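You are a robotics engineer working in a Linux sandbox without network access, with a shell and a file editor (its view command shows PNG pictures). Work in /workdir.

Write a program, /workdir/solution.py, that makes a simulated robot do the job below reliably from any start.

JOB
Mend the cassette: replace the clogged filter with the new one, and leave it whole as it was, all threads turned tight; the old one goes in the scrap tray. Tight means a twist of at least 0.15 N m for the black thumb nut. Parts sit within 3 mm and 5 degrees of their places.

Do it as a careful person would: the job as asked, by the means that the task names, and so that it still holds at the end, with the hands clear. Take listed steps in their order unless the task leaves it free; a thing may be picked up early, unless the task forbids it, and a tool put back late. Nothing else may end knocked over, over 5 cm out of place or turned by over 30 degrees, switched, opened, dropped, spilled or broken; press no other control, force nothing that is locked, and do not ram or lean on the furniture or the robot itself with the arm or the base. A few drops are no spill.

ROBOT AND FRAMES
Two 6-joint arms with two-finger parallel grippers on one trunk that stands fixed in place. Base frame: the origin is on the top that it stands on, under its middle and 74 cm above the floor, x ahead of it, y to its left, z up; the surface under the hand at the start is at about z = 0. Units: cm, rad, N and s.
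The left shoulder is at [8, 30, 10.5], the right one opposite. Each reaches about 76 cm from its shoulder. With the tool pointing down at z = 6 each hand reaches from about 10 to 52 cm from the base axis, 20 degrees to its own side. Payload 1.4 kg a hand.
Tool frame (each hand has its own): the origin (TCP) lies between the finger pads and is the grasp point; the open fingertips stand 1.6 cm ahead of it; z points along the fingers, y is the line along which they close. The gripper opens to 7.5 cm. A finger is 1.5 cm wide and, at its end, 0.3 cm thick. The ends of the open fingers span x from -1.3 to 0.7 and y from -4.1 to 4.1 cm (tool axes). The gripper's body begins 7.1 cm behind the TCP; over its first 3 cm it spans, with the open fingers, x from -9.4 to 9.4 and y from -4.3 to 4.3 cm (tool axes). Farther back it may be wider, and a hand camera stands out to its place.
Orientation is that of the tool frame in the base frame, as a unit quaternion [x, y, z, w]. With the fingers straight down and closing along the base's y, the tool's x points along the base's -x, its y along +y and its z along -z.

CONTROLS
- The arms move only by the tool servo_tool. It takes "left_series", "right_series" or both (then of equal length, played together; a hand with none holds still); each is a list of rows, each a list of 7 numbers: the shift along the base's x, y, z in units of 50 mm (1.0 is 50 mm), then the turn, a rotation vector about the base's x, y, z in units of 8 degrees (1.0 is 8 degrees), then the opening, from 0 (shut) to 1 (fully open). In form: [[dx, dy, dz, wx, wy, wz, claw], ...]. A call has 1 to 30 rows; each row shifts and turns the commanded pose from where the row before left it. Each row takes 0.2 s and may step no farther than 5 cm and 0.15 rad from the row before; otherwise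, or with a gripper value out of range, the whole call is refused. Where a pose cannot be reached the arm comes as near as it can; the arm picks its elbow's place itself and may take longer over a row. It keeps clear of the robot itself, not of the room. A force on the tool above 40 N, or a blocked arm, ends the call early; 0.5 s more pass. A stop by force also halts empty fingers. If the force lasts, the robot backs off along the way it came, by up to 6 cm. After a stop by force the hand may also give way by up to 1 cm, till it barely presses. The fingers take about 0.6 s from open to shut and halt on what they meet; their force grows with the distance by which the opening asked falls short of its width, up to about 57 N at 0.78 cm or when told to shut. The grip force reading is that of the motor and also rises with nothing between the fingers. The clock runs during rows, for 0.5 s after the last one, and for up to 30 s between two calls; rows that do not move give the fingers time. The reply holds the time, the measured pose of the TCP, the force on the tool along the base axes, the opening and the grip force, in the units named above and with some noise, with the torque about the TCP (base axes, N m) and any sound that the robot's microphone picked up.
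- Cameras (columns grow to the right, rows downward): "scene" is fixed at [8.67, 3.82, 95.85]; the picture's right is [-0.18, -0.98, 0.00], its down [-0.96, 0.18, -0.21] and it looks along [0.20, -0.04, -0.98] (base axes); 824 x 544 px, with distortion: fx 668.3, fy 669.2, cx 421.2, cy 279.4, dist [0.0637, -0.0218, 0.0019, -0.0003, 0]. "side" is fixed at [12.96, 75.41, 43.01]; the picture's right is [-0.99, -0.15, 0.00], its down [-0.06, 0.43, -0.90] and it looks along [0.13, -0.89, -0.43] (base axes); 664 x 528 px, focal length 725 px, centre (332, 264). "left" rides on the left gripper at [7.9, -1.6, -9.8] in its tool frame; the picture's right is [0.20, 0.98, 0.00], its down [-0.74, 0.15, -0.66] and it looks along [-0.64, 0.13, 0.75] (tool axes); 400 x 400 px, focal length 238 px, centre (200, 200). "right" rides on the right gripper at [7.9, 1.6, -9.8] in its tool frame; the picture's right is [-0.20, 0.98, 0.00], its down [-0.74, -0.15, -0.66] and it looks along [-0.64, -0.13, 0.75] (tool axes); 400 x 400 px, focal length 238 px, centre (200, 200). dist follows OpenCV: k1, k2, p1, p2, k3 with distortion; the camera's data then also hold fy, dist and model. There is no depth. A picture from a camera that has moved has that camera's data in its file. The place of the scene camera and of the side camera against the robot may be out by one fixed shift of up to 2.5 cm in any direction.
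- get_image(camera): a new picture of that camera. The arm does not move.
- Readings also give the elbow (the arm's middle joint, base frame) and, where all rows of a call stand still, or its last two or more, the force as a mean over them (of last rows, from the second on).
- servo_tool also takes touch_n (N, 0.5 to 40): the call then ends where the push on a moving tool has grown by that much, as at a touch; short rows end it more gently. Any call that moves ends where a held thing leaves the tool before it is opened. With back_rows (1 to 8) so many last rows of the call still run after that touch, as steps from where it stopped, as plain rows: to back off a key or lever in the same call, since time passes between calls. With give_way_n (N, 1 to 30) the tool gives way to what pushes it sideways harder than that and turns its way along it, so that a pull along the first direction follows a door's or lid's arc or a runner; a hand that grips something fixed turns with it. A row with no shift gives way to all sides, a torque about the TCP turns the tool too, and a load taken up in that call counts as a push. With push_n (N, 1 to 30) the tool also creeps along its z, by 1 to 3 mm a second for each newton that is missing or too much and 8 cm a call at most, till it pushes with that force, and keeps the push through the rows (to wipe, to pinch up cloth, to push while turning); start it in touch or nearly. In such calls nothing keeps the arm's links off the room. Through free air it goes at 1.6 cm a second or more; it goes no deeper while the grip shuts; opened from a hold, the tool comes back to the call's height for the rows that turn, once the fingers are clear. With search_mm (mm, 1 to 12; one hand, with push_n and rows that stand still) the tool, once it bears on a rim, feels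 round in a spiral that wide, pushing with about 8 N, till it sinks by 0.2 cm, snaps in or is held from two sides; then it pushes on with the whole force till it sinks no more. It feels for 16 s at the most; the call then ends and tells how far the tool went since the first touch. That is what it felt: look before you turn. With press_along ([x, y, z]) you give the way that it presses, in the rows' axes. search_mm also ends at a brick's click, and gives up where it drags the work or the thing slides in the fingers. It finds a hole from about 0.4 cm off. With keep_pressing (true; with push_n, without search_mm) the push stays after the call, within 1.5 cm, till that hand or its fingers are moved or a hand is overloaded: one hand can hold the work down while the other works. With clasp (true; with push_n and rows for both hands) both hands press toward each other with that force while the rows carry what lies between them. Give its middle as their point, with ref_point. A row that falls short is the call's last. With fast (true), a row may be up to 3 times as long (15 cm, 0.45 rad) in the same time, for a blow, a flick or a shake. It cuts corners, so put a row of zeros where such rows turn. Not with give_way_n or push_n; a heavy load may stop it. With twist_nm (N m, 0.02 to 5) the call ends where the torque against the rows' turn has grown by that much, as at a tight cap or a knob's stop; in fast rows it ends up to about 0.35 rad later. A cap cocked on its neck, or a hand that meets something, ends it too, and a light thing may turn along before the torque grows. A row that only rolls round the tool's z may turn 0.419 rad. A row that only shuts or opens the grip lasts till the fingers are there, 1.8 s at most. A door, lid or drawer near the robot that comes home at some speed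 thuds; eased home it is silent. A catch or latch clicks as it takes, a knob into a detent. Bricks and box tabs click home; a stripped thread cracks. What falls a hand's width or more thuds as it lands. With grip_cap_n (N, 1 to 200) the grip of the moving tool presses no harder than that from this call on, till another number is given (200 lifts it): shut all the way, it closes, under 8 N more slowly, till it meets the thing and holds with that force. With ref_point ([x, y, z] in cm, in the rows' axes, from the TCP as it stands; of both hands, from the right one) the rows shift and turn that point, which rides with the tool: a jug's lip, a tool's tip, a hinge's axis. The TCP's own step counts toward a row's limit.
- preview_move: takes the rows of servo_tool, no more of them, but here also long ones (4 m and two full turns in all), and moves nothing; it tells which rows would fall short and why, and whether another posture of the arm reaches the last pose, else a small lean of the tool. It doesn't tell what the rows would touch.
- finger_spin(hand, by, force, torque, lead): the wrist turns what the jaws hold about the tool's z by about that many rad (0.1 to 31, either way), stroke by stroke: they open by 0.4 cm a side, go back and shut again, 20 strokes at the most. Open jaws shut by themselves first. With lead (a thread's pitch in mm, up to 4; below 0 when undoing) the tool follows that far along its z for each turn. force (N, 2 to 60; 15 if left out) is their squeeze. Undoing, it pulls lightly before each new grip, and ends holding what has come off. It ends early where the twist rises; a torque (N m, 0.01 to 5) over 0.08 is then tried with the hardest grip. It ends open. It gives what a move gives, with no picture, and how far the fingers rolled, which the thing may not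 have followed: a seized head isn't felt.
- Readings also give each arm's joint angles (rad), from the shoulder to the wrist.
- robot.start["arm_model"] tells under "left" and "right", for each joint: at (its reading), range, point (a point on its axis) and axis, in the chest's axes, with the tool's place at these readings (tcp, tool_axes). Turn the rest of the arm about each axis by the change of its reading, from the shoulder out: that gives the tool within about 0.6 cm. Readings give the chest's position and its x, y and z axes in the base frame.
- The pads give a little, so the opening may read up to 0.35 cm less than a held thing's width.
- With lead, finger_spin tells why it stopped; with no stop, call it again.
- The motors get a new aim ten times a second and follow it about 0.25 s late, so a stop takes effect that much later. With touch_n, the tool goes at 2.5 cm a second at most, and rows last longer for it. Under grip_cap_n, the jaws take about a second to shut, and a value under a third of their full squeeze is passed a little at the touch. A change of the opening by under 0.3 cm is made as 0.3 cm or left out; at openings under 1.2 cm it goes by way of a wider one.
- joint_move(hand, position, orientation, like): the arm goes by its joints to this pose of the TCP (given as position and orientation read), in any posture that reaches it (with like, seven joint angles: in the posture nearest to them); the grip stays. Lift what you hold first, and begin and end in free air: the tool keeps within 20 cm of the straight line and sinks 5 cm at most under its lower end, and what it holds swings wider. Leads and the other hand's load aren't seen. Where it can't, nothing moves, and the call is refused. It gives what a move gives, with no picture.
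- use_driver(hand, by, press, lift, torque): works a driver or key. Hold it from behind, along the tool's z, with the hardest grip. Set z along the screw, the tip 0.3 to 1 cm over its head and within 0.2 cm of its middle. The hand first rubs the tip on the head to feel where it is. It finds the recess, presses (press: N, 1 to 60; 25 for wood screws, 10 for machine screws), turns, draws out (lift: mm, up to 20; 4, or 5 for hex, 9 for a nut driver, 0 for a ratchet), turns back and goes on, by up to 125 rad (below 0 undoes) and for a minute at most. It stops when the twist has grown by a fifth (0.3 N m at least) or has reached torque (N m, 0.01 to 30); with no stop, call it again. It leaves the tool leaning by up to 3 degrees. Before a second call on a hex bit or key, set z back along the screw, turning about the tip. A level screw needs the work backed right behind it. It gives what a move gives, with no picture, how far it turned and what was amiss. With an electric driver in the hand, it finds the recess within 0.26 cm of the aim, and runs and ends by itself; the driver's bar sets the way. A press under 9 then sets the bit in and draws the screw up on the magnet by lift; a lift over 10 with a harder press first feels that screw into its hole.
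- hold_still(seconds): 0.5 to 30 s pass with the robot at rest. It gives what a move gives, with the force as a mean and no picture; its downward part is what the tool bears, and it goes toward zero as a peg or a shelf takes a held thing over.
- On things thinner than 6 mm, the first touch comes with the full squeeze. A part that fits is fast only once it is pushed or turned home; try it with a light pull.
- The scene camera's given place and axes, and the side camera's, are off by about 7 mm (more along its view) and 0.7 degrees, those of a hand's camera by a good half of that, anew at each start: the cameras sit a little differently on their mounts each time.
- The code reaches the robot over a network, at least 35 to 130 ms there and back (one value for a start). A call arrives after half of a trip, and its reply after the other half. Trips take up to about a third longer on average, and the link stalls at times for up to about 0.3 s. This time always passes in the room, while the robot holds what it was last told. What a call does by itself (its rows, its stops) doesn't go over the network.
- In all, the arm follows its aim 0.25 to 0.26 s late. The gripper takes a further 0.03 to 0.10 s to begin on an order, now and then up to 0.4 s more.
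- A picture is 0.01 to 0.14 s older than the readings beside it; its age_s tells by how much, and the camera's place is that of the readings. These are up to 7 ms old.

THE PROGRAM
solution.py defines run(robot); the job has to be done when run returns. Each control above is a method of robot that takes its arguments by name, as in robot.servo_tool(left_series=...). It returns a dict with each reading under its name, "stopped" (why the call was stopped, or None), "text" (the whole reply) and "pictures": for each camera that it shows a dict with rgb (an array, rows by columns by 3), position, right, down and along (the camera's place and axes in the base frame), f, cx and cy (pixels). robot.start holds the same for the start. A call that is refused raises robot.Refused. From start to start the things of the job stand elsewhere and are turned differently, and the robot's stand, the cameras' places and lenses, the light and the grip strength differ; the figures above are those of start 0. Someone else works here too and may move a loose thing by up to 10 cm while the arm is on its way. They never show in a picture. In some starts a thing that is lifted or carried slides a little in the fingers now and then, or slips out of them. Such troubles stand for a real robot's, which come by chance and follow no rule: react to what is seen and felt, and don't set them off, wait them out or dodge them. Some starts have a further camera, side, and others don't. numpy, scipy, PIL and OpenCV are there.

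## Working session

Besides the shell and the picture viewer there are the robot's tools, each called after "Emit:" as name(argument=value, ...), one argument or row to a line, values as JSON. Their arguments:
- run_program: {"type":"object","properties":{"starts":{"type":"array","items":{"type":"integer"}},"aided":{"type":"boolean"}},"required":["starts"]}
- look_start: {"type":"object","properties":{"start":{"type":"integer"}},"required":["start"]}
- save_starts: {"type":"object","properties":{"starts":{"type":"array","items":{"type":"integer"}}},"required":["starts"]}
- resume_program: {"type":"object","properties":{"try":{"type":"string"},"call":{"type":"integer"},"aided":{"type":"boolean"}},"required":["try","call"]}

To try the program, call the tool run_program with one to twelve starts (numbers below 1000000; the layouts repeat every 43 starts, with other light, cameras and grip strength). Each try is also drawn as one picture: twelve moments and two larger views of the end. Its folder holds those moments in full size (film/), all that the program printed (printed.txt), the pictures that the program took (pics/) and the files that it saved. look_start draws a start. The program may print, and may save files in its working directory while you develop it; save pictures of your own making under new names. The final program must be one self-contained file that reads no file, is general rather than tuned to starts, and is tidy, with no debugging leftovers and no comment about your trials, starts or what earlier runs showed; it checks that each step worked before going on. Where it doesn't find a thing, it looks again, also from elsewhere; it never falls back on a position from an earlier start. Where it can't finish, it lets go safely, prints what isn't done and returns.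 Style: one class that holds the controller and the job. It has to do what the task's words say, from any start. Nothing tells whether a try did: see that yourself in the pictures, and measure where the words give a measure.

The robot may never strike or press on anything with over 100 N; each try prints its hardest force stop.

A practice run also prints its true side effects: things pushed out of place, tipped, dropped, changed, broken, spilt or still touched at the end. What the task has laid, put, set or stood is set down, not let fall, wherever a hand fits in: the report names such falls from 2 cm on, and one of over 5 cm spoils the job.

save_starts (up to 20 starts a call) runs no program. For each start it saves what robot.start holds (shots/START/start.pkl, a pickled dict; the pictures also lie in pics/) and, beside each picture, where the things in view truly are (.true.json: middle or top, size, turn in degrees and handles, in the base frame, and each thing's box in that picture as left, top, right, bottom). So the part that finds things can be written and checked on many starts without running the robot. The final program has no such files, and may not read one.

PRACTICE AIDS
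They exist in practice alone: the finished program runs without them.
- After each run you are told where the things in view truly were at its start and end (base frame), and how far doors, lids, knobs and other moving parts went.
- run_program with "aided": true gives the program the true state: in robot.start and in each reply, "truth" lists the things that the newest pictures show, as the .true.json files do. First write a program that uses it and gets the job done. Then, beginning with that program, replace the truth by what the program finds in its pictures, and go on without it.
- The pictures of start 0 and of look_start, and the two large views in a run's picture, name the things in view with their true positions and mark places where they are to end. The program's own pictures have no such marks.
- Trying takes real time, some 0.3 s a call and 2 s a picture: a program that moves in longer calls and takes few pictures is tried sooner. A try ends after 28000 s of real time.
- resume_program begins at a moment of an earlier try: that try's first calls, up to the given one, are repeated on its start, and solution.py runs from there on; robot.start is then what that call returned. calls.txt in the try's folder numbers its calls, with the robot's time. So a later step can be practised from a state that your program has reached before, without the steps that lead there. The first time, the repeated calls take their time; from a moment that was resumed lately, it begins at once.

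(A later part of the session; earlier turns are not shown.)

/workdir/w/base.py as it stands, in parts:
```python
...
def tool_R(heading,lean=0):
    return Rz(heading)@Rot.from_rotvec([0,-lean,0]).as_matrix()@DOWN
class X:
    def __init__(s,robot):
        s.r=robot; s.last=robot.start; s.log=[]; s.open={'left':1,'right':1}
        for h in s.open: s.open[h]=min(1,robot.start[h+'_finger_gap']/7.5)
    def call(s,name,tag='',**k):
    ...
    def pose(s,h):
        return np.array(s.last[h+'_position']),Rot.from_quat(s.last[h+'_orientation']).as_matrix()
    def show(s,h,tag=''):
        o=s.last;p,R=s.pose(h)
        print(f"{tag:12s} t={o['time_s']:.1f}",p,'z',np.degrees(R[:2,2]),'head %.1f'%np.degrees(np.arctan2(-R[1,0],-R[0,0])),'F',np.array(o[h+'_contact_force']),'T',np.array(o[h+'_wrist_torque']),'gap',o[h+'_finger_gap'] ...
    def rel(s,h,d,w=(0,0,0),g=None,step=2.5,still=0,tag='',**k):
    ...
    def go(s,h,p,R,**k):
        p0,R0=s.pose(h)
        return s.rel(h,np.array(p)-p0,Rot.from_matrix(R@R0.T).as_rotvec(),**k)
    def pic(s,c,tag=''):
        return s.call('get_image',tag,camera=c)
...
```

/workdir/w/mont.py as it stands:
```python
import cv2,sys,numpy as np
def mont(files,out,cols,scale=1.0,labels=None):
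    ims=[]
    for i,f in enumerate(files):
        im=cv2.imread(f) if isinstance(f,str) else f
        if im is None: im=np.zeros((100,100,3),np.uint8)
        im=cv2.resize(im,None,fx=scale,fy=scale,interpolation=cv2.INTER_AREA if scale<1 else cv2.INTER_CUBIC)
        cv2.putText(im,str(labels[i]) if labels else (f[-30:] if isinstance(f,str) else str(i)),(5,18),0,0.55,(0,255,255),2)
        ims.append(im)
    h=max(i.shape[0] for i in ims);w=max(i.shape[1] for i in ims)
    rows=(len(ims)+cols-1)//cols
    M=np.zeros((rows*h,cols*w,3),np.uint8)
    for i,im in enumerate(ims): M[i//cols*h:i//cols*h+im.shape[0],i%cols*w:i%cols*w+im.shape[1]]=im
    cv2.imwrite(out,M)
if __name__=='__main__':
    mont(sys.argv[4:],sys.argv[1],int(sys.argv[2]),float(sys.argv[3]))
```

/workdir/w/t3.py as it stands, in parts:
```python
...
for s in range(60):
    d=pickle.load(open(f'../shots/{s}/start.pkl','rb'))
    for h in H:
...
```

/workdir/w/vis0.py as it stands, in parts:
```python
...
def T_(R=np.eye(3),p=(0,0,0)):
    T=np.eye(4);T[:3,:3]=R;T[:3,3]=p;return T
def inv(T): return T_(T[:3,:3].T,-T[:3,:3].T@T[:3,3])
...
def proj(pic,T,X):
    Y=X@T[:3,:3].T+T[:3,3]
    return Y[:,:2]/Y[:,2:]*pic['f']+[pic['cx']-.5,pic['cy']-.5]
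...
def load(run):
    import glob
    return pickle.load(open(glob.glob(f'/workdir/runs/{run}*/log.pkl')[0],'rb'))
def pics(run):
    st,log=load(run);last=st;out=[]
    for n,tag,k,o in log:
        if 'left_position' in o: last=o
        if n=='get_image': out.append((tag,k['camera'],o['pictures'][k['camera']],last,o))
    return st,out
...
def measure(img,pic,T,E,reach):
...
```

View /workdir/w/m0.png

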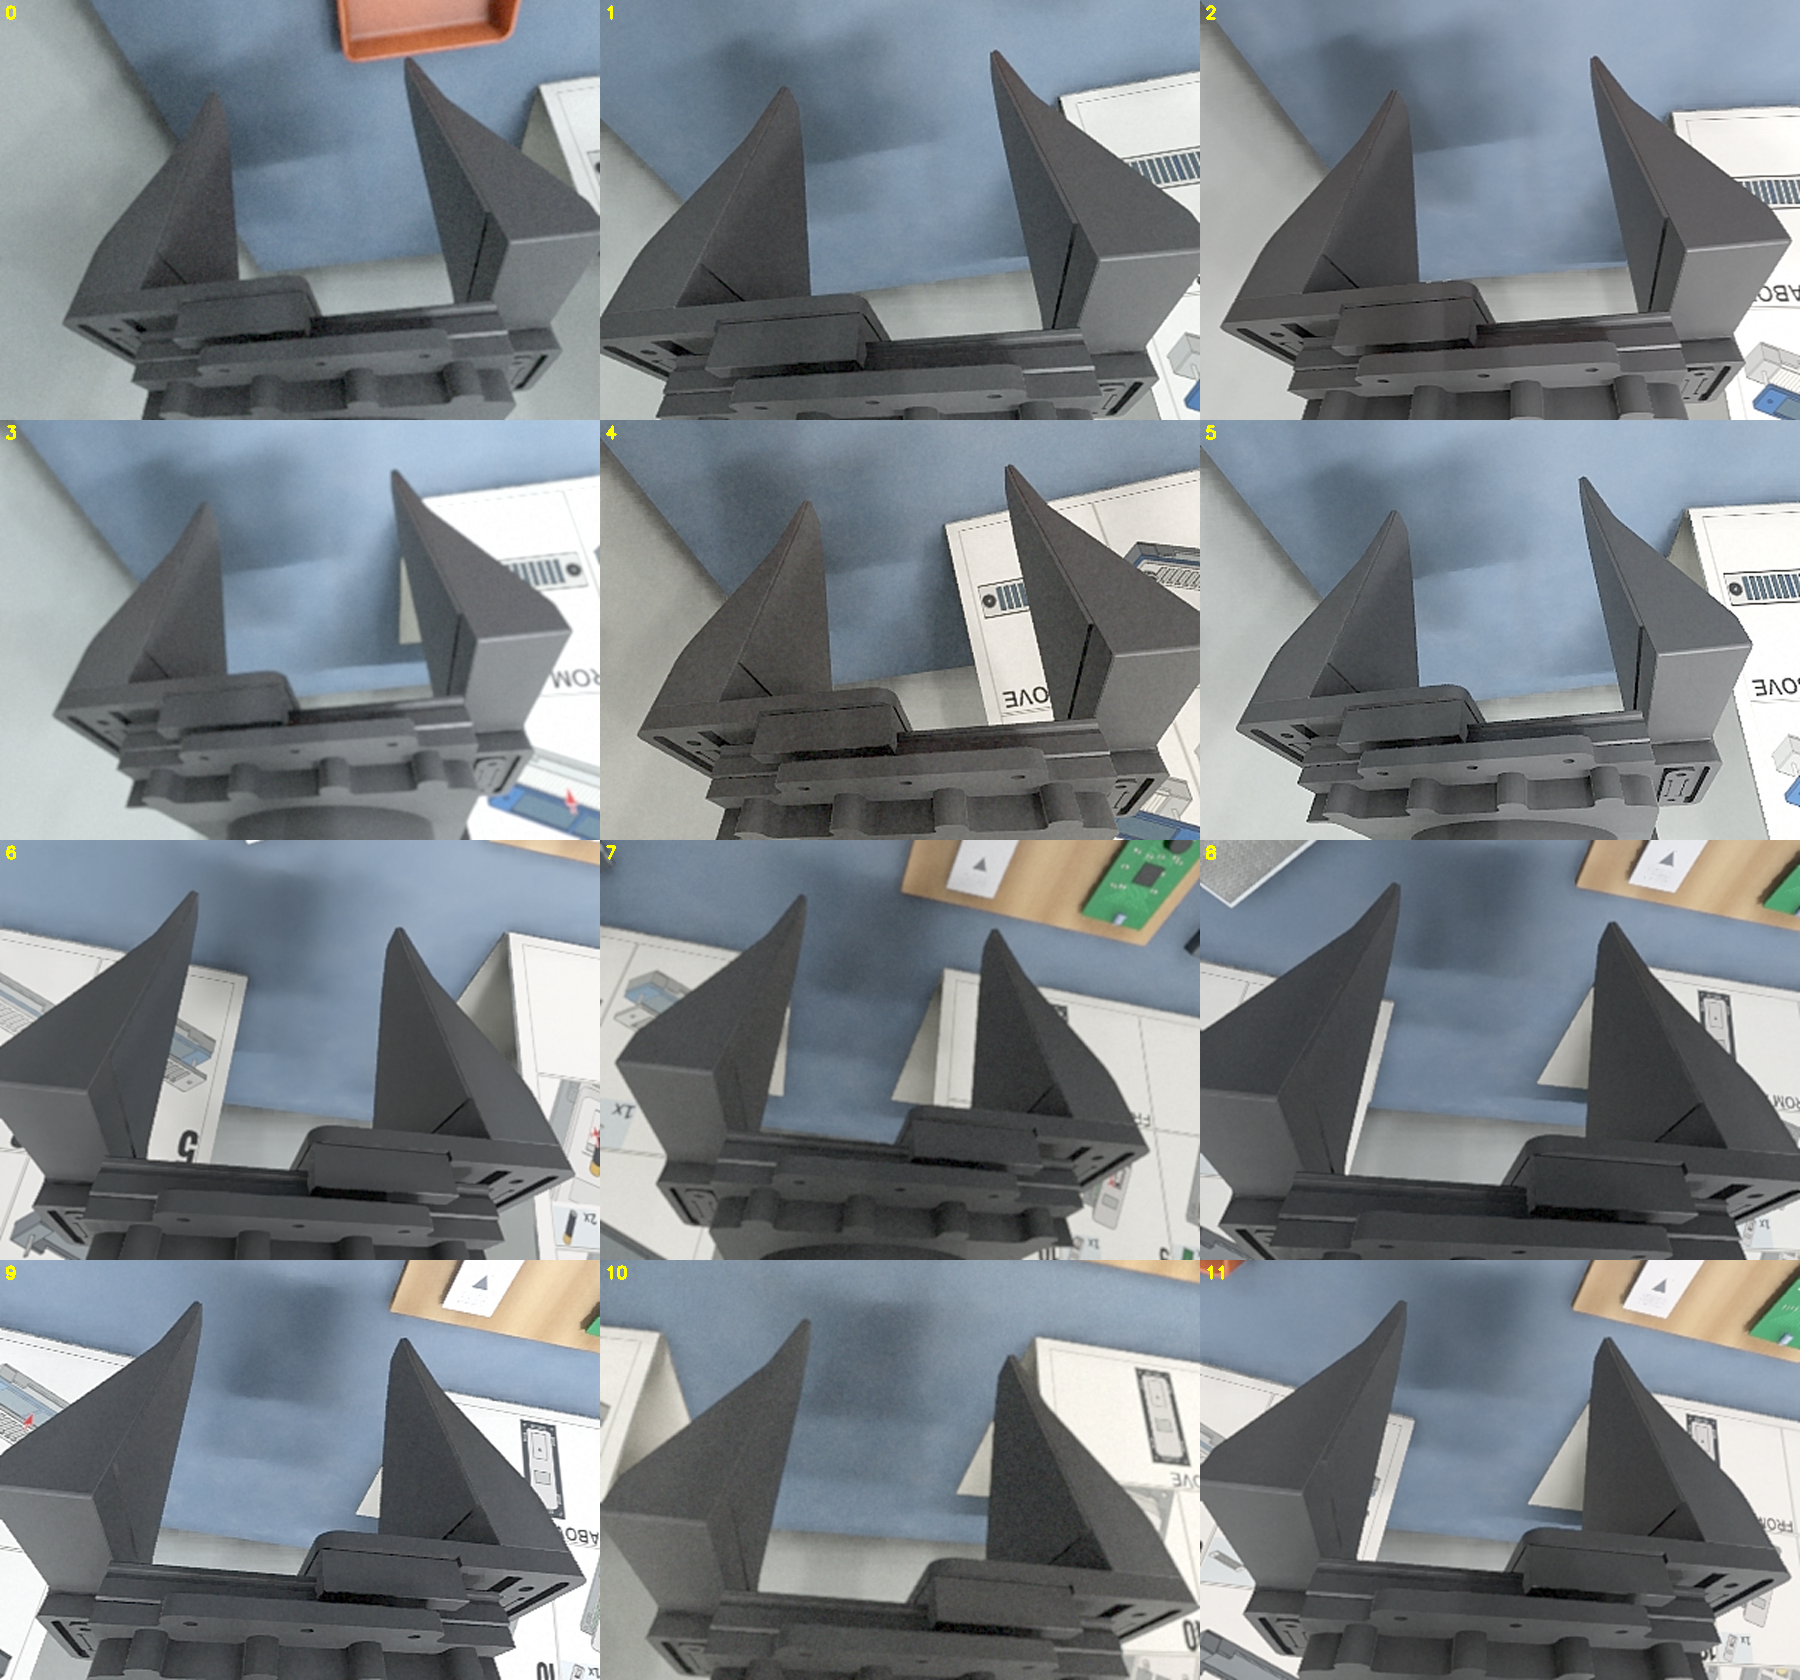

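```bash
cd /workdir && cat > w/e2.py <<'E'
def exp(x):
    for h,sg in (('left',1),('right',-1)):
        p,R=x.pose(h)
        q=np.array([24,sg*20,12]) if h=='left' else np.array([22,-36,10])
        x.go(h,q,tool_R(0 if h=='left' else 0,-0.35));x.show(h)
        for g in (1,0.75,0.5,0.25,0):
            x.rel(h,(0,0,0),g=g,still=4);x.show(h,'g');x.pic(h,'g')
        x.rel(h,(0,0,0),g=1,still=4)
E
cat w/base.py w/e2.py > solution.py
```

```text
(no output)
```

Emit:
run_program(
  starts=[7,24,26,41],
  aided=true,
)

```text
start 7: the program ran to its end; ended at 26 s after 24 calls; force stops 0; side effects: none; picture: runs/005_start7/film.png
truly, at the start (base frame, cm): cassette frame middle [41.6, -1.2, 2.8], turned -117.0 degrees; carbon pad middle [41.6, -1.2, 0.7], turned -117.0 degrees; new filter middle [20.1, -1.0, 0.8], turned 172.0 degrees; dust screen middle [41.6, -1.2, 3.1], turned -117.0 degrees; grille middle [41.6, -1.2, 3.9], turned -117.0 degrees; black thumb nut middle [46.1, 7.7, 5.0], turned -117.0 degrees; black thumb nut middle [37.1, -10.2, 5.0], turned -117.0 degrees; clogged filter middle [41.6, -1.2, 1.9], turned -117.0 degrees; scrap tray top [36.2, -29.6, 0.4], turned -129.0 degrees; battery lid middle [38.7, 29.2, 1.7], turned -90.0 degrees; scrap tray middle [36.2, -29.6, 1.4], turned -129.0 degrees; black battery middle [31.9, 31.4, 1.5], turned -90.0 degrees; black battery middle [31.9, 27.0, 1.5], turned -90.0 degrees; parts board middle [32.9, 34.2, 0.8], turned -90.0 degrees; circuit board middle [35.9, 39.3, 2.1], turned -92.0 degrees; infrared window middle [25.3, 29.2, 1.4], turned -87.0 degrees
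truly, at the end (base frame, cm): cassette frame middle [41.6, -1.2, 2.8], turned -117.0 degrees; carbon pad middle [41.6, -1.2, 0.7], turned -117.0 degrees; new filter middle [20.1, -1.0, 0.8], turned 172.0 degrees; dust screen middle [41.6, -1.2, 3.1], turned -117.0 degrees; grille middle [41.6, -1.2, 3.9], turned -117.0 degrees; black thumb nut middle [46.1, 7.7, 5.0], turned -117.0 degrees; black thumb nut middle [37.1, -10.2, 5.0], turned -117.0 degrees; clogged filter middle [41.6, -1.2, 1.9], turned -117.0 degrees; scrap tray top [36.2, -29.6, 0.4], turned -129.0 degrees; infrared window middle [25.3, 29.2, 1.4], turned -87.0 degrees; black battery middle [31.9, 27.0, 1.5], turned -90.0 degrees; black battery middle [31.9, 31.4, 1.5], turned -90.0 degrees; scrap tray middle [36.2, -29.6, 1.4], turned -129.0 degrees; battery lid middle [38.7, 29.2, 1.7], turned -90.0 degrees; parts board middle [32.9, 34.2, 0.8], turned -90.0 degrees; key mat middle [26.1, 39.4, 1.2], turned -90.0 degrees
             t=2.2 [24.49 20.25 11.79] z [-19.31   0.17] head -0.3 F [ 7.6 -2.5  1.9] T [ 0.05  0.02 -0.04] gap 7.5 0.0 None []
g            t=3.7 [24.47 20.23 11.79] z [-19.42   0.19] head -0.5 F [ 4.5 -0.6  0.5] T [ 0.   -0.05 -0.06] gap 7.5 0.0 None []
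g            t=5.5 [24.4  20.21 11.79] z [-19.52   0.15] head -0.2 F [3.3 0.  1.3] T [ 0.02 -0.1  -0.07] gap 5.61 0.1 None []
g            t=7.8 [24.37 20.22 11.83] z [-19.52   0.23] head 0.0 F [ 4.5 -1.   1.1] T [ 0.01 -0.02 -0.06] gap 3.81 0.0 None []
g            t=9.6 [24.25 20.24 11.86] z [-19.52   0.23] head 0.0 F [ 4.  -1.4  1.3] T [ 0.03 -0.03 -0.03] gap 1.89 0.1 None []
g            t=11.4 [24.22 20.2  11.86] z [-19.52   0.25] head -0.1 F [2.6 0.1 0.4] T [-0.02 -0.01 -0.05] gap 0.0 39.4 None []
             t=15.6 [ 22.24 -35.8    9.94] z [-19.63   0.17] head -0.3 F [ 3.7 -0.1  1.1] T [ 0.03 -0.07 -0.1 ] gap 7.5 0.0 None []
g            t=17.1 [ 22.1  -35.85   9.93] z [-19.74   0.36] head -0.1 F [4.6 0.7 0.5] T [ 0.01 -0.02 -0.08] gap 7.5 0.1 None []
g            t=18.9 [ 22.11 -35.81   9.93] z [-19.74   0.23] head 0.0 F [ 3.4 -0.6  0.2] T [ 0.05 -0.02 -0.09] gap 5.61 0.1 None []
g            t=20.7 [ 22.07 -35.9    9.93] z [-19.74   0.38] head -0.2 F [2.4 1.  0.1] T [-0.02 -0.01 -0.02] gap 3.81 0.1 None []
g            t=22.6 [ 22.07 -35.89   9.93] z [-19.74   0.25] head -0.1 F [1.8 0.  0.5] T [ 0.06 -0.05 -0.07] gap 1.89 0.0 None []
g            t=24.4 [ 22.07 -35.91   9.93] z [-19.75   0.27] head -0.2 F [ 2.3  0.6 -0.8] T [ 0.03 -0.06  0.01] gap 0.0 38.9 None []

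start 24: the program ran to its end; ended at 26 s after 24 calls; force stops 0; side effects: none; picture: runs/005_start24/film.png
truly, at the start (base frame, cm): cassette frame middle [35.5, 11.0, 2.8], turned -88.0 degrees; carbon pad middle [35.5, 11.0, 0.7], turned -88.0 degrees; new filter middle [19.6, 8.1, 0.8], turned -158.0 degrees; dust screen middle [35.5, 11.0, 3.1], turned -88.0 degrees; grille middle [35.5, 11.0, 3.9], turned -88.0 degrees; black thumb nut middle [35.2, 21.0, 5.0], turned -88.0 degrees; black thumb nut middle [35.8, 1.0, 5.0], turned -88.0 degrees; clogged filter middle [35.5, 11.0, 1.9], turned -88.0 degrees; scrap tray top [31.8, -14.4, 0.4], turned 90.0 degrees; battery lid middle [38.7, 39.2, 1.7], turned -90.0 degrees; black battery middle [31.9, 37.0, 1.5], turned -90.0 degrees; black battery middle [31.9, 41.4, 1.5], turned -90.0 degrees; parts board middle [32.9, 44.2, 0.8], turned -90.0 degrees; infrared window middle [25.3, 39.2, 1.4], turned -87.0 degrees; scrap tray middle [31.8, -14.4, 1.4], turned 90.0 degrees; circuit board middle [35.9, 49.3, 2.1], turned -92.0 degrees
truly, at the end (base frame, cm): cassette frame middle [35.5, 11.0, 2.8], turned -88.0 degrees; carbon pad middle [35.5, 11.0, 0.7], turned -88.0 degrees; new filter middle [19.6, 8.1, 0.8], turned -158.0 degrees; dust screen middle [35.5, 11.0, 3.1], turned -88.0 degrees; grille middle [35.5, 11.0, 3.9], turned -88.0 degrees; black thumb nut middle [35.2, 21.0, 5.0], turned -88.0 degrees; black thumb nut middle [35.8, 1.0, 5.0], turned -88.0 degrees; clogged filter middle [35.5, 11.0, 1.9], turned -88.0 degrees; scrap tray top [31.8, -14.4, 0.4], turned 90.0 degrees; black battery middle [31.9, 37.0, 1.5], turned -90.0 degrees; infrared window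 middle [25.3, 39.2, 1.4], turned -87.0 degrees; black battery middle [31.9, 41.4, 1.5], turned -90.0 degrees; scrap tray middle [31.8, -14.4, 1.4], turned 90.0 degrees; battery lid middle [38.7, 39.2, 1.7], turned -90.0 degrees; parts board middle [32.9, 44.2, 0.8], turned -90.0 degrees; key mat middle [26.1, 49.4, 1.2], turned -90.0 degrees
             t=2.2 [24.5  20.24 11.65] z [-18.87   0.38] head -0.2 F [ 8.1 -1.4  1.1] T [ 0.05 -0.05 -0.14] gap 7.51 0.0 None []
g            t=3.7 [24.39 20.27 11.64] z [-19.08   0.49] head -0.2 F [ 3.7 -0.7  0.1] T [ 0.06 -0.1  -0.1 ] gap 7.51 0.0 None []
g            t=5.5 [24.38 20.26 11.65] z [-19.08   0.49] head -0.2 F [ 2.5 -0.2  0.5] T [ 0.08 -0.11 -0.06] gap 5.59 0.0 None []
g            t=7.3 [24.38 20.27 11.65] z [-19.08   0.49] head -0.2 F [ 1.7 -1.   0.1] T [ 0.03 -0.08 -0.08] gap 3.81 0.1 None []
g            t=9.2 [24.36 20.25 11.65] z [-19.08   0.49] head -0.2 F [3.1 0.8 0.7] T [-0.02 -0.12 -0.06] gap 1.89 0.1 None []
g            t=11.0 [24.36 20.26 11.65] z [-19.08   0.47] head -0.0 F [1.8 0.5 0.2] T [ 0.01 -0.09 -0.07] gap 0.0 43.7 None []
             t=15.1 [ 22.2  -35.76  10.08] z [-20.28   0.45] head 0.1 F [7.2 0.3 0.7] T [ 0.04  0.04 -0.06] gap 7.51 0.0 None []
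g            t=16.7 [ 22.2  -35.75  10.07] z [-20.28   0.45] head 0.1 F [ 5.2 -0.6 -0.2] T [ 0.04  0.09 -0.05] gap 7.51 0.0 None []
g            t=18.5 [ 22.13 -35.87  10.06] z [-20.28   0.6 ] head -0.1 F [2.5 0.  0.1] T [ 0.    0.04 -0.05] gap 5.59 0.0 None []
g            t=20.3 [ 22.11 -35.89  10.05] z [-20.18   0.49] head -0.2 F [ 4.   0.4 -0.3] T [ 0.01  0.03 -0.02] gap 3.81 0.1 None []
g            t=22.1 [ 22.11 -35.86  10.05] z [-20.28   0.47] head -0.0 F [3.1 0.  0.2] T [0.04 0.01 0.05] gap 1.89 0.0 None []
g            t=23.9 [ 22.1  -35.88  10.05] z [-20.28   0.49] head -0.2 F [3.4 1.2 0.5] T [0.01 0.01 0.01] gap 0.0 43.6 None []

start 26: the program ran to its end; ended at 27 s after 24 calls; force stops 0; side effects: none; picture: runs/005_start26/film.png
truly, at the start (base frame, cm): cassette frame middle [40.3, 3.8, 2.8], turned -62.0 degrees; carbon pad middle [40.3, 3.8, 0.7], turned -62.0 degrees; new filter middle [26.8, 15.7, 0.8], turned 91.0 degrees; dust screen middle [40.3, 3.8, 3.1], turned -62.0 degrees; grille middle [40.3, 3.8, 3.9], turned -62.0 degrees; black thumb nut middle [35.6, 12.6, 5.0], turned -62.0 degrees; black thumb nut middle [45.1, -5.0, 5.0], turned -62.0 degrees; clogged filter middle [40.3, 3.8, 1.9], turned -62.0 degrees; scrap tray top [15.3, -2.0, 0.4], turned -170.0 degrees; battery lid middle [38.7, 39.2, 1.7], turned -90.0 degrees; black battery middle [31.9, 37.0, 1.5], turned -90.0 degrees; black battery middle [31.9, 41.4, 1.5], turned -90.0 degrees; parts board middle [32.9, 44.2, 0.8], turned -90.0 degrees; infrared window middle [25.3, 39.2, 1.4], turned -87.0 degrees; circuit board middle [35.9, 49.3, 2.1], turned -92.0 degrees; key mat middle [26.1, 49.4, 1.2], turned -90.0 degrees
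truly, at the end (base frame, cm): cassette frame middle [40.3, 3.8, 2.8], turned -62.0 degrees; carbon pad middle [40.3, 3.8, 0.7], turned -62.0 degrees; new filter middle [26.8, 15.7, 0.8], turned 91.0 degrees; dust screen middle [40.3, 3.8, 3.1], turned -62.0 degrees; grille middle [40.3, 3.8, 3.9], turned -62.0 degrees; black thumb nut middle [35.6, 12.6, 5.0], turned -62.0 degrees; black thumb nut middle [45.1, -5.0, 5.0], turned -62.0 degrees; clogged filter middle [40.3, 3.8, 1.9], turned -62.0 degrees; scrap tray top [15.3, -2.0, 0.4], turned -170.0 degrees; black battery middle [31.9, 37.0, 1.5], turned -90.0 degrees; infrared window middle [25.3, 39.2, 1.4], turned -87.0 degrees; black battery middle [31.9, 41.4, 1.5], turned -90.0 degrees; battery lid middle [38.7, 39.2, 1.7], turned -90.0 degrees; scrap tray middle [15.3, -2.0, 1.4], turned -170.0 degrees; parts board middle [32.9, 44.2, 0.8], turned -90.0 degrees; key mat middle [26.1, 49.4, 1.2], turned -90.0 degrees
             t=2.2 [24.38 20.2  11.77] z [-19.31   0.25] head -0.1 F [ 7.9 -0.1  1.6] T [ 0.04 -0.03 -0.11] gap 7.49 0.1 None []
g            t=3.8 [24.37 20.21 11.77] z [-19.31   0.27] head -0.2 F [4.7 0.1 0.8] T [ 0.02 -0.09 -0.05] gap 7.49 0.0 None []
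g            t=5.7 [24.24 20.16 11.86] z [-19.31   0.23] head 0.0 F [1.8 0.9 0.2] T [ 0.01 -0.09  0.  ] gap 5.62 0.0 None []
g            t=7.8 [24.22 20.17 11.87] z [-19.31   0.23] head 0.0 F [ 4.2 -1.4  0.6] T [ 0.08 -0.06 -0.02] gap 3.82 0.0 None []
g            t=9.7 [24.22 20.17 11.86] z [-19.31   0.23] head 0.0 F [ 2.2 -0.5  0.7] T [ 0.08 -0.09  0.02] gap 1.91 0.1 None []
g            t=11.5 [24.21 20.17 11.86] z [-19.31   0.23] head 0.0 F [ 2.3 -0.2  0.4] T [ 0.03 -0.05 -0.02] gap 0.0 42.9 None []
             t=15.9 [ 22.24 -35.76   9.91] z [-20.18   0.63] head -0.3 F [ 8.5 -0.6  2.2] T [-0.02  0.11 -0.07] gap 7.49 0.0 None []
g            t=17.5 [ 22.2  -35.78   9.9 ] z [-20.28   0.49] head -0.2 F [ 4.6 -0.5  1.2] T [ 0.07  0.05 -0.09] gap 7.49 0.1 None []
g            t=19.4 [ 22.19 -35.82   9.93] z [-20.07   0.36] head -0.1 F [ 3.6 -0.4  0.5] T [ 0.05  0.08 -0.01] gap 5.62 0.2 None []
g            t=21.3 [ 22.18 -35.83   9.93] z [-20.18   0.49] head -0.2 F [2.2 0.8 0.9] T [0.02 0.03 0.02] gap 3.82 0.0 None []
g            t=23.2 [ 22.18 -35.83   9.93] z [-20.18   0.36] head -0.1 F [2.4 0.1 1.2] T [ 0.05  0.01 -0.02] gap 1.91 0.0 None []
g            t=25.1 [ 22.17 -35.85   9.92] z [-20.18   0.47] head -0.0 F [ 3.4 -0.9  0.4] T [ 0.05  0.03 -0.07] gap 0.0 41.8 None []

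start 41: the program ran to its end; ended at 26 s after 24 calls; force stops 0; side effects: none; picture: runs/005_start41/film.png
truly, at the start (base frame, cm): cassette frame middle [39.1, -5.3, 2.8], turned -127.0 degrees; carbon pad middle [39.1, -5.3, 0.7], turned -127.0 degrees; new filter middle [17.0, 5.0, 0.8], turned -132.0 degrees; dust screen middle [39.1, -5.3, 3.1], turned -127.0 degrees; grille middle [39.1, -5.3, 3.9], turned -127.0 degrees; black thumb nut middle [45.2, 2.7, 5.0], turned -127.0 degrees; black thumb nut middle [33.1, -13.3, 5.0], turned -127.0 degrees; clogged filter middle [39.1, -5.3, 1.9], turned -127.0 degrees; battery lid middle [38.7, 39.2, 1.7], turned -90.0 degrees; black battery middle [31.9, 37.0, 1.5], turned -90.0 degrees; scrap tray middle [29.3, -26.5, 1.4], turned -100.0 degrees; black battery middle [31.9, 41.4, 1.5], turned -90.0 degrees; parts board middle [32.9, 44.2, 0.8], turned -90.0 degrees; infrared window middle [25.3, 39.2, 1.4], turned -87.0 degrees; circuit board middle [35.9, 49.3, 2.1], turned -92.0 degrees; key mat middle [26.1, 49.4, 1.2], turned -90.0 degrees
truly, at the end (base frame, cm): cassette frame middle [39.1, -5.3, 2.8], turned -127.0 degrees; carbon pad middle [39.1, -5.3, 0.7], turned -127.0 degrees; new filter middle [17.0, 5.0, 0.8], turned -132.0 degrees; dust screen middle [39.1, -5.3, 3.1], turned -127.0 degrees; grille middle [39.1, -5.3, 3.9], turned -127.0 degrees; black thumb nut middle [45.2, 2.7, 5.0], turned -127.0 degrees; black thumb nut middle [33.1, -13.3, 5.0], turned -127.0 degrees; clogged filter middle [39.1, -5.3, 1.9], turned -127.0 degrees; scrap tray middle [29.3, -26.5, 1.4], turned -100.0 degrees; black battery middle [31.9, 37.0, 1.5], turned -90.0 degrees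; infrared window middle [25.3, 39.2, 1.4], turned -87.0 degrees; black battery middle [31.9, 41.4, 1.5], turned -90.0 degrees; battery lid middle [38.7, 39.2, 1.7], turned -90.0 degrees; parts board middle [32.9, 44.2, 0.8], turned -90.0 degrees; key mat middle [26.1, 49.4, 1.2], turned -90.0 degrees; circuit board middle [35.9, 49.3, 2.1], turned -92.0 degrees
             t=2.2 [24.49 20.13 11.55] z [-18.97   0.44] head -0.5 F [ 8.3 -1.2  0.9] T [ 0.07 -0.12 -0.12] gap 7.49 0.0 None []
g            t=3.7 [24.49 20.14 11.54] z [-18.97   0.55] head -0.5 F [4.9 0.1 1.2] T [ 0.01 -0.1  -0.06] gap 7.49 0.0 None []
g            t=5.5 [24.42 20.14 11.52] z [-19.2    0.51] head -0.3 F [ 3.3 -0.1  0.8] T [ 0.   -0.09 -0.08] gap 5.59 0.0 None []
g            t=7.4 [24.39 20.1  11.52] z [-19.31   0.28] head -0.3 F [ 3.7 -0.4  1.1] T [ 0.06 -0.08 -0.04] gap 3.8 0.0 None []
g            t=9.2 [24.37 20.1  11.52] z [-19.31   0.27] head -0.2 F [3.2 0.  1.2] T [ 0.01 -0.06 -0.07] gap 1.9 0.1 None []
g            t=11.0 [24.34 20.07 11.56] z [-19.31   0.28] head -0.3 F [ 2.7 -0.6  1.1] T [-0.01 -0.06 -0.03] gap 0.0 42.8 None []
             t=15.4 [ 22.51 -35.88   9.76] z [-18.97   0.26] head -0.2 F [6.4 0.3 0.2] T [ 0.01 -0.16 -0.09] gap 7.49 0.0 None []
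g            t=16.9 [ 22.5  -35.87   9.75] z [-19.08   0.26] head -0.2 F [4.4 0.  0.5] T [ 0.04 -0.09 -0.08] gap 7.49 0.0 None []
g            t=18.8 [ 22.48 -35.92   9.74] z [-19.08   0.36] head -0.1 F [3.7 0.3 0.6] T [-0.01 -0.07 -0.08] gap 5.59 0.0 None []
g            t=20.6 [ 22.48 -35.91   9.74] z [-19.08   0.36] head -0.1 F [ 2.4 -0.1  0. ] T [ 0.04 -0.11 -0.02] gap 3.8 0.0 None []
g            t=22.4 [ 22.47 -35.91   9.74] z [-19.08   0.36] head -0.1 F [3.1 1.6 0.2] T [-0.02 -0.08 -0.07] gap 1.9 0.1 None []
g            t=24.2 [ 22.46 -35.91   9.74] z [-19.08   0.36] head -0.1 F [1.7 0.3 0.2] T [ 0.01 -0.08 -0.08] gap 0.0 43.0 None []
```

```bash
cd /workdir/w && cat > t4.py <<'E'
from vis0 import *
from mont import mont
st,P=pics('005_start26')
ims=[]
for tag,c,p,o,_ in P[:5:2]+P[5:6]:
    im=p['rgb'][130:380,:,::-1].copy()
    im=(255*(im/255.)**0.6).astype(np.uint8)
    im=cv2.resize(im,None,fx=2.5,fy=2.5,interpolation=cv2.INTER_CUBIC)
    ims.append(im)
mont(ims,'m0.png',2,1)
E
python3 t4.py
```

```text
(no output)
```

View /workdir/w/m0.png

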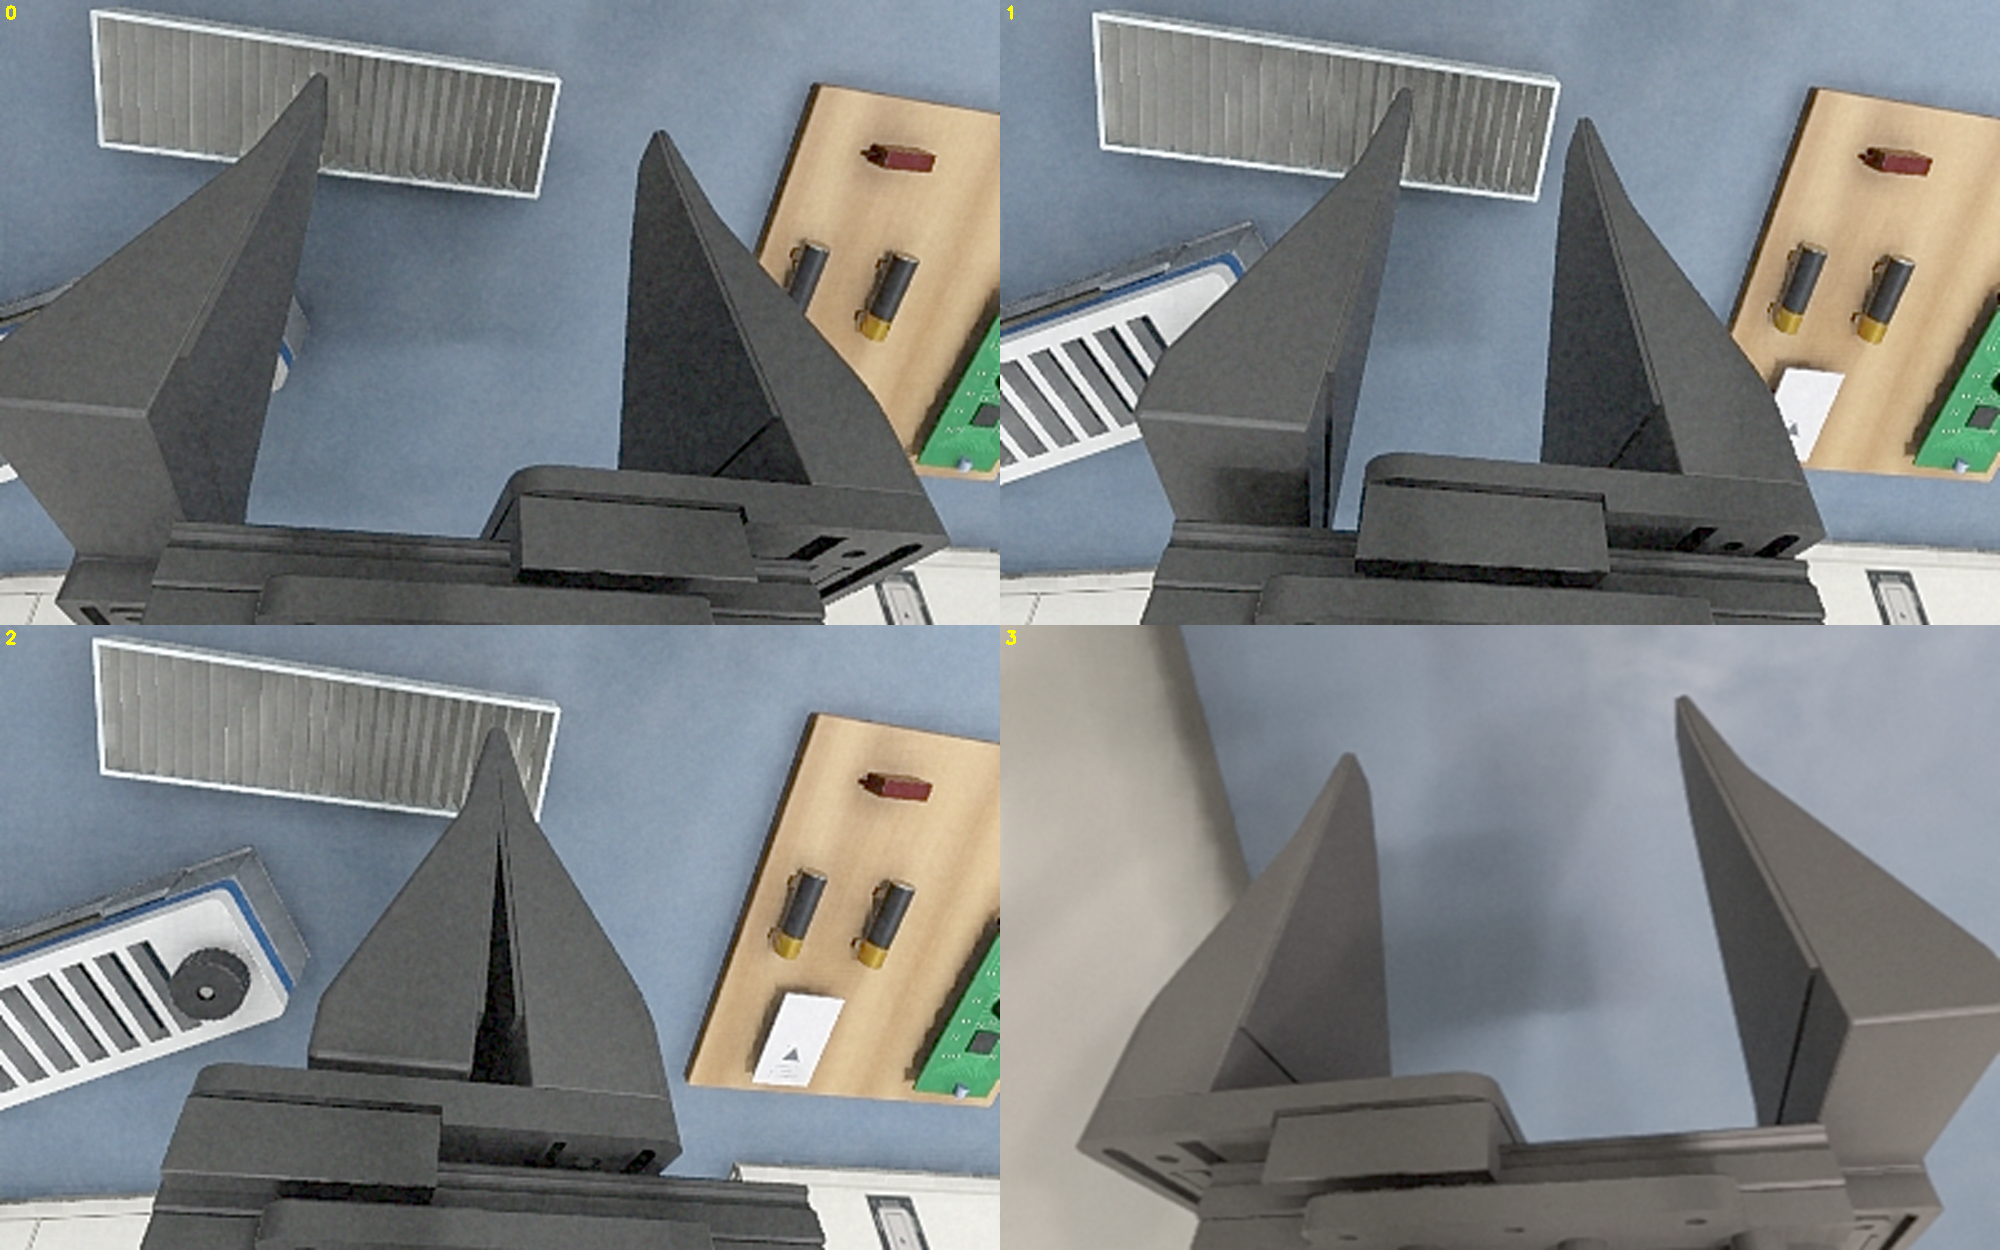

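```bash
cd /workdir/w && cat > fing.py <<'E'
from vis0 import *
from mont import mont
from scipy.optimize import least_squares
from scipy.sparse import lil_matrix
import glob
HE=T_(Rot.from_matrix([[0.2026,-0.7385,-0.6431],[0.9793,0.1531,0.1327],[0,-0.6566,0.7542]]).as_matrix(),(7.865,-1.627,-9.766))
PIC=dict(f=237.7,cx=200,cy=200)
def norm(p,h): return np.ascontiguousarray(p['rgb'][:,::-1] if h=='right' else p['rgb'])
data=[]  # cam id, gap, img
cid=0
for r in ('005_start26','005_start7','005_start24','005_start41'):
    st,P=pics(r)
    for h in ('left','right'):
        for tag,c,p,o,_ in P:
            if c==h: data.append((cid,o[h+'_finger_gap'],norm(p,h)))
        cid+=1
for s in range(60):
    if s in (26,7,24,41): continue
    d=pickle.load(open(f'../shots/{s}/start.pkl','rb'))
    for h in ('left','right'): data.append((cid,7.5,norm(d['pictures'][h],h)));cid+=1
NC=cid
# segments in zoomed picture at full opening: (u0,v0,y0,u1,v1,y1, side); dark on the right-hand of direction (image)
def bp(u,v,y=None,x=None):
    d=HE[:3,:3]@np.array([(u/2.5-200)/237.7,(v/2.5+130-200)/237.7,1])
    k=(y-HE[1,3])/d[1] if y is not None else (x-HE[0,3])/d[0]
    return HE[:3,3]+k*d
S=[(bp(30,320,x=2.8),bp(265,136,x=0.7),-1),(bp(276,125,x=0.7),bp(311,80,x=0.3),-1),(bp(315,74,x=0.3),bp(323,74,x=0.3),-1),
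   (bp(325,120,x=-1.2),bp(252,495,x=-3.5),-1),
   (bp(620,455,x=-3.5),bp(638,175,x=-1.2),1),(bp(641,163,x=-1.2),bp(651,138,x=0.3),1),(bp(656,131,x=0.3),bp(664,131,x=0.3),1),(bp(670,137,x=0.3),bp(718,211,x=0.7),1),
   (bp(727,223,x=0.7),bp(860,386,x=2),1),(bp(872,403,x=2),bp(942,528,x=2.5),1),
   (bp(532,466,x=2.5),bp(610,469,x=2.5),1),(bp(487,529,x=2),bp(508,482,x=2.5),1),(bp(260,525,x=0),bp(470,536,x=0),0)]
side=np.array([s[2] for s in S]);V=np.array([[s[0],s[1]] for s in S]);V[:,:,1]-=3.75*side[:,None]
NP=[14,5,2,18,14,3,2,7,12,8,5,4,8]
seg=np.concatenate([[i]*n for i,n in enumerate(NP)]);tt=np.concatenate([np.linspace(0,1,n) for n in NP])
def pts(V,gap):
    X=V[seg,0]*(1-tt[:,None])+V[seg,1]*tt[:,None];X[:,1]+=side[seg]*gap/2
    D=V[seg,1]-V[seg,0];return X,D/np.linalg.norm(D,axis=1)[:,None]
def camof(c): return T_(Rot.from_rotvec(c[3:]).as_matrix(),c[:3])@inv(HE)
def edges(V,gap,T):
    X,D=pts(V,gap);Y=X@T[:3,:3].T+T[:3,3];N=np.cross(Y,D@T[:3,:3].T)@T[:3,:3]
    return np.c_[X,D,N/np.linalg.norm(N,axis=1)[:,None]]
def coarse(img,V,gap):
    b=cv2.GaussianBlur(np.log(img[...,2].astype(np.float32)+10),(0,0),1.5)
    gy,gx=np.gradient(b);T=inv(HE);E=edges(V,gap,T)
    Y=E[:,:3]@T[:3,:3].T+T[:3,3];u=proj(PIC,T,E[:,:3]);t=proj(PIC,T,E[:,:3]+.01*E[:,3:6])-u;t/=np.linalg.norm(t,axis=1)[:,None];n=np.c_[-t[:,1],t[:,0]]
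    G=np.stack(np.meshgrid(np.arange(-1.2,1.21,.08),np.arange(-1.2,1.21,.08),np.arange(-2.2,2.21,.15)),-1).reshape(-1,3).astype(np.float32)
    Z=Y[None].astype(np.float32)+G[:,None];uv=np.clip(np.rint(Z[...,:2]/Z[...,2:]*237.7+199.5),0,399).astype(int)
    sc=np.clip(-(gx[uv[...,1],uv[...,0]]*n[:,0]+gy[uv[...,1],uv[...,0]]*n[:,1]),-.03,.08).sum(1)
    return G[sc.argmax()]
if __name__=='__main__':
  C=np.zeros((NC,6))
  for c,gap,img in data:
    if gap>7.3: C[c,:3]=coarse(img,V,gap)
  print(C[:,:3].mean(0),C[:,:3].std(0))
  V0=V.copy()
  for rnd,(reach,mingap) in enumerate([(4,7),(4,5),(4,3),(3,1),(3,1),(2,-1),(2,-1)]):
    obs=[]
    for c,gap,img in data:
        if gap<mingap: continue
        T=camof(C[c]);u,n,d,g,ok=measure(img[...,2].astype(np.float32),PIC,T,edges(V,gap,T),reach)
        if gap<7: ok&=seg<10
        if gap<3: ok&=~np.isin(seg,(3,4,5))
        if gap<5: ok&=~((seg==3)&(tt>.7))
        obs.append((c,gap,(u+n*d[:,None]),ok*np.minimum(g/25,1)))
    ci=np.array([o[0] for o in obs]);gaps=np.array([o[1] for o in obs]);U=np.array([o[2] for o in obs]);Wt=np.sqrt(np.array([o[3] for o in obs]))
    ray=np.concatenate([(U-199.5)/237.7,np.ones(U.shape[:2]+(1,))],-1)
    nv=V.size
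    def f(x):
        Vv=x[:nv].reshape(V.shape);Cc=x[nv:].reshape(-1,6)
        R=Rot.from_rotvec(Cc[:,3:]).as_matrix()@inv(HE)[:3,:3];t=Rot.from_rotvec(Cc[:,3:]).apply(inv(HE)[:3,3])+Cc[:,:3]
        A=np.repeat(Vv[None],len(ci),0);A[...,1]+=gaps[:,None,None]*side[None,:,None]/2
        A=np.einsum('oij,oskj->oski',R[ci],A)+t[ci][:,None,None]
        L=np.cross(A[:,:,0],A[:,:,1]);L/=np.linalg.norm(L[...,:2],axis=-1,keepdims=True)
        r=(L[:,seg]*ray).sum(-1)*237.7*Wt
        D0=V0[:,1]-V0[:,0];D0/=np.linalg.norm(D0,axis=1)[:,None]
        return np.r_[r.ravel(),((Vv-V0)*0.03).ravel(),(((Vv-V0)*D0[:,None]).sum(-1)*0.5).ravel(),(Cc/np.array([.3,.3,.6,.007,.007,.007])*0.15).ravel()]
    m=len(ci)*len(seg);sp=lil_matrix((m+nv+2*len(S)+NC*6,nv+NC*6),dtype=int)
    for o in range(len(ci)):
        sp[o*len(seg):(o+1)*len(seg),nv+ci[o]*6:nv+ci[o]*6+6]=1
        for s in range(len(S)):
            w=np.where(seg==s)[0];sp[o*len(seg)+w[0]:o*len(seg)+w[-1]+1,s*6:s*6+6]=1
    for i in range(nv): sp[m+i,i]=1
    for i in range(2*len(S)): sp[m+nv+i,i*3:i*3+3]=1
    for i in range(NC*6): sp[m+nv+2*len(S)+i,nv+i]=1
    from scipy.optimize._numdiff import approx_derivative,group_columns
    from scipy.sparse.linalg import spsolve
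    import scipy.sparse as ss
    sp=sp.tocsr();grp=group_columns(sp);x=np.r_[V.ravel(),C.ravel()]
    for it in range(8):
        r=f(x);J=approx_derivative(f,x,method='2-point',abs_step=1e-6,sparsity=(sp,grp));w=np.ones(len(r));w[:m]=1/(1+(r[:m]/(0.2*reach))**2)
        x=x-spsolve((J.T@ss.diags(w)@J).tocsc(),J.T@(w*r))
    V=x[:nv].reshape(V.shape);C=x[nv:].reshape(-1,6);r=f(x)[:m][Wt.ravel()>0]
    print(rnd,np.median(abs(r)),(abs(r)<.5).mean(),C[:,:3].mean(0),C[:,:3].std(0),np.degrees(C[:,3:]).mean(0),np.degrees(C[:,3:]).std(0))
  print(np.c_[V.reshape(-1,6),side]);print(C[:,:3].min(0),C[:,:3].max(0))
  pickle.dump((V,C),open('fing.pkl','wb'))
  ims=[]
  for c,gap,img in [data[i] for i in (0,2,4,40,41,50)]:
    im=cv2.resize((255*(img[130:380,:,::-1]/255.)**0.6).astype(np.uint8),None,fx=2.2,fy=2.2,interpolation=cv2.INTER_CUBIC)
    for u in proj(PIC,camof(C[c]),pts(V,gap)[0]): cv2.circle(im,(int((u[0]+.5)*2.2),int((u[1]+.5-130)*2.2)),1,(0,0,255),-1)
    ims.append(im)
  mont(ims,'m0.png',2)
E
time python3 fing.py
```

```text
[ 0.12 -0.22  0.02] [0.19 0.19 0.39]
0 0.12946320336155742 0.8891120230507291 [-0.   -0.   -0.01] [0.13 0.13 0.28] [ 0. -0. -0.] [0.25 0.27 0.26]
1 0.22624726274925241 0.7364796775277125 [ 0.   -0.   -0.01] [0.14 0.14 0.29] [ 0.   -0.02  0.02] [0.33 0.3  0.26]
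2 0.26465718146463624 0.6779508687837028 [-0.   -0.   -0.01] [0.13 0.15 0.29] [ 0.   -0.01 -0.  ] [0.36 0.3  0.27]
3 0.2410295892672806 0.6960528125429789 [ 0.   -0.   -0.01] [0.12 0.13 0.29] [ 0.    0.01 -0.02] [0.69 0.32 0.27]
4 0.22246446499902467 0.7442890765609858 [ 0. -0. -0.] [0.12 0.13 0.29] [-0.    0.02 -0.02] [0.74 0.35 0.28]
5 0.19755039030575144 0.7615113759479957 [ 0.    0.   -0.01] [0.12 0.13 0.3 ] [-0.    0.03 -0.02] [0.7  0.35 0.28]
6 0.20680860765864398 0.7376006232147494 [ 0.    0.   -0.01] [0.12 0.13 0.3 ] [-0.    0.04 -0.02] [0.7  0.34 0.29]
[[ 3.23 -0.7  -6.56  3.49  2.09 -0.38 -1.  ]
 [ 0.71 -0.68 -0.94  0.67 -0.29  1.32 -1.  ]
 [ 0.94  0.72 -1.96  0.97  0.76 -1.53 -1.  ]
 [ 4.31  0.84  0.27 -1.29  0.53 -6.37 -1.  ]
 [-0.55 -1.68 -5.44  5.17 -2.33 -0.43  1.  ]
 [-1.44 -0.88  2.45 -2.3  -2.08 -1.75  1.  ]
 [ 0.36 -0.02  1.56  0.63  0.08  2.02  1.  ]
 [ 5.42 -5.59  1.71  1.98  0.01 -1.28  1.  ]
 [ 3.46 -2.66 -0.79  3.22 -0.98 -5.44  1.  ]
 [ 3.01 -0.63 -5.46  3.61 -0.78 -7.08  1.  ]
 [ 3.27 -3.96 -7.56  3.29 -3.21 -7.57  1.  ]
 [ 1.94 -4.27 -7.68  2.55 -4.27 -7.68  1.  ]
 [ 2.82 -2.78 -7.98  2.82 -0.35 -7.99  0.  ]]
[-0.28 -0.26 -0.64] [0.34 0.3  0.62]
real	0m15.218s
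user	0m13.603s
sys	0m1.671s
```

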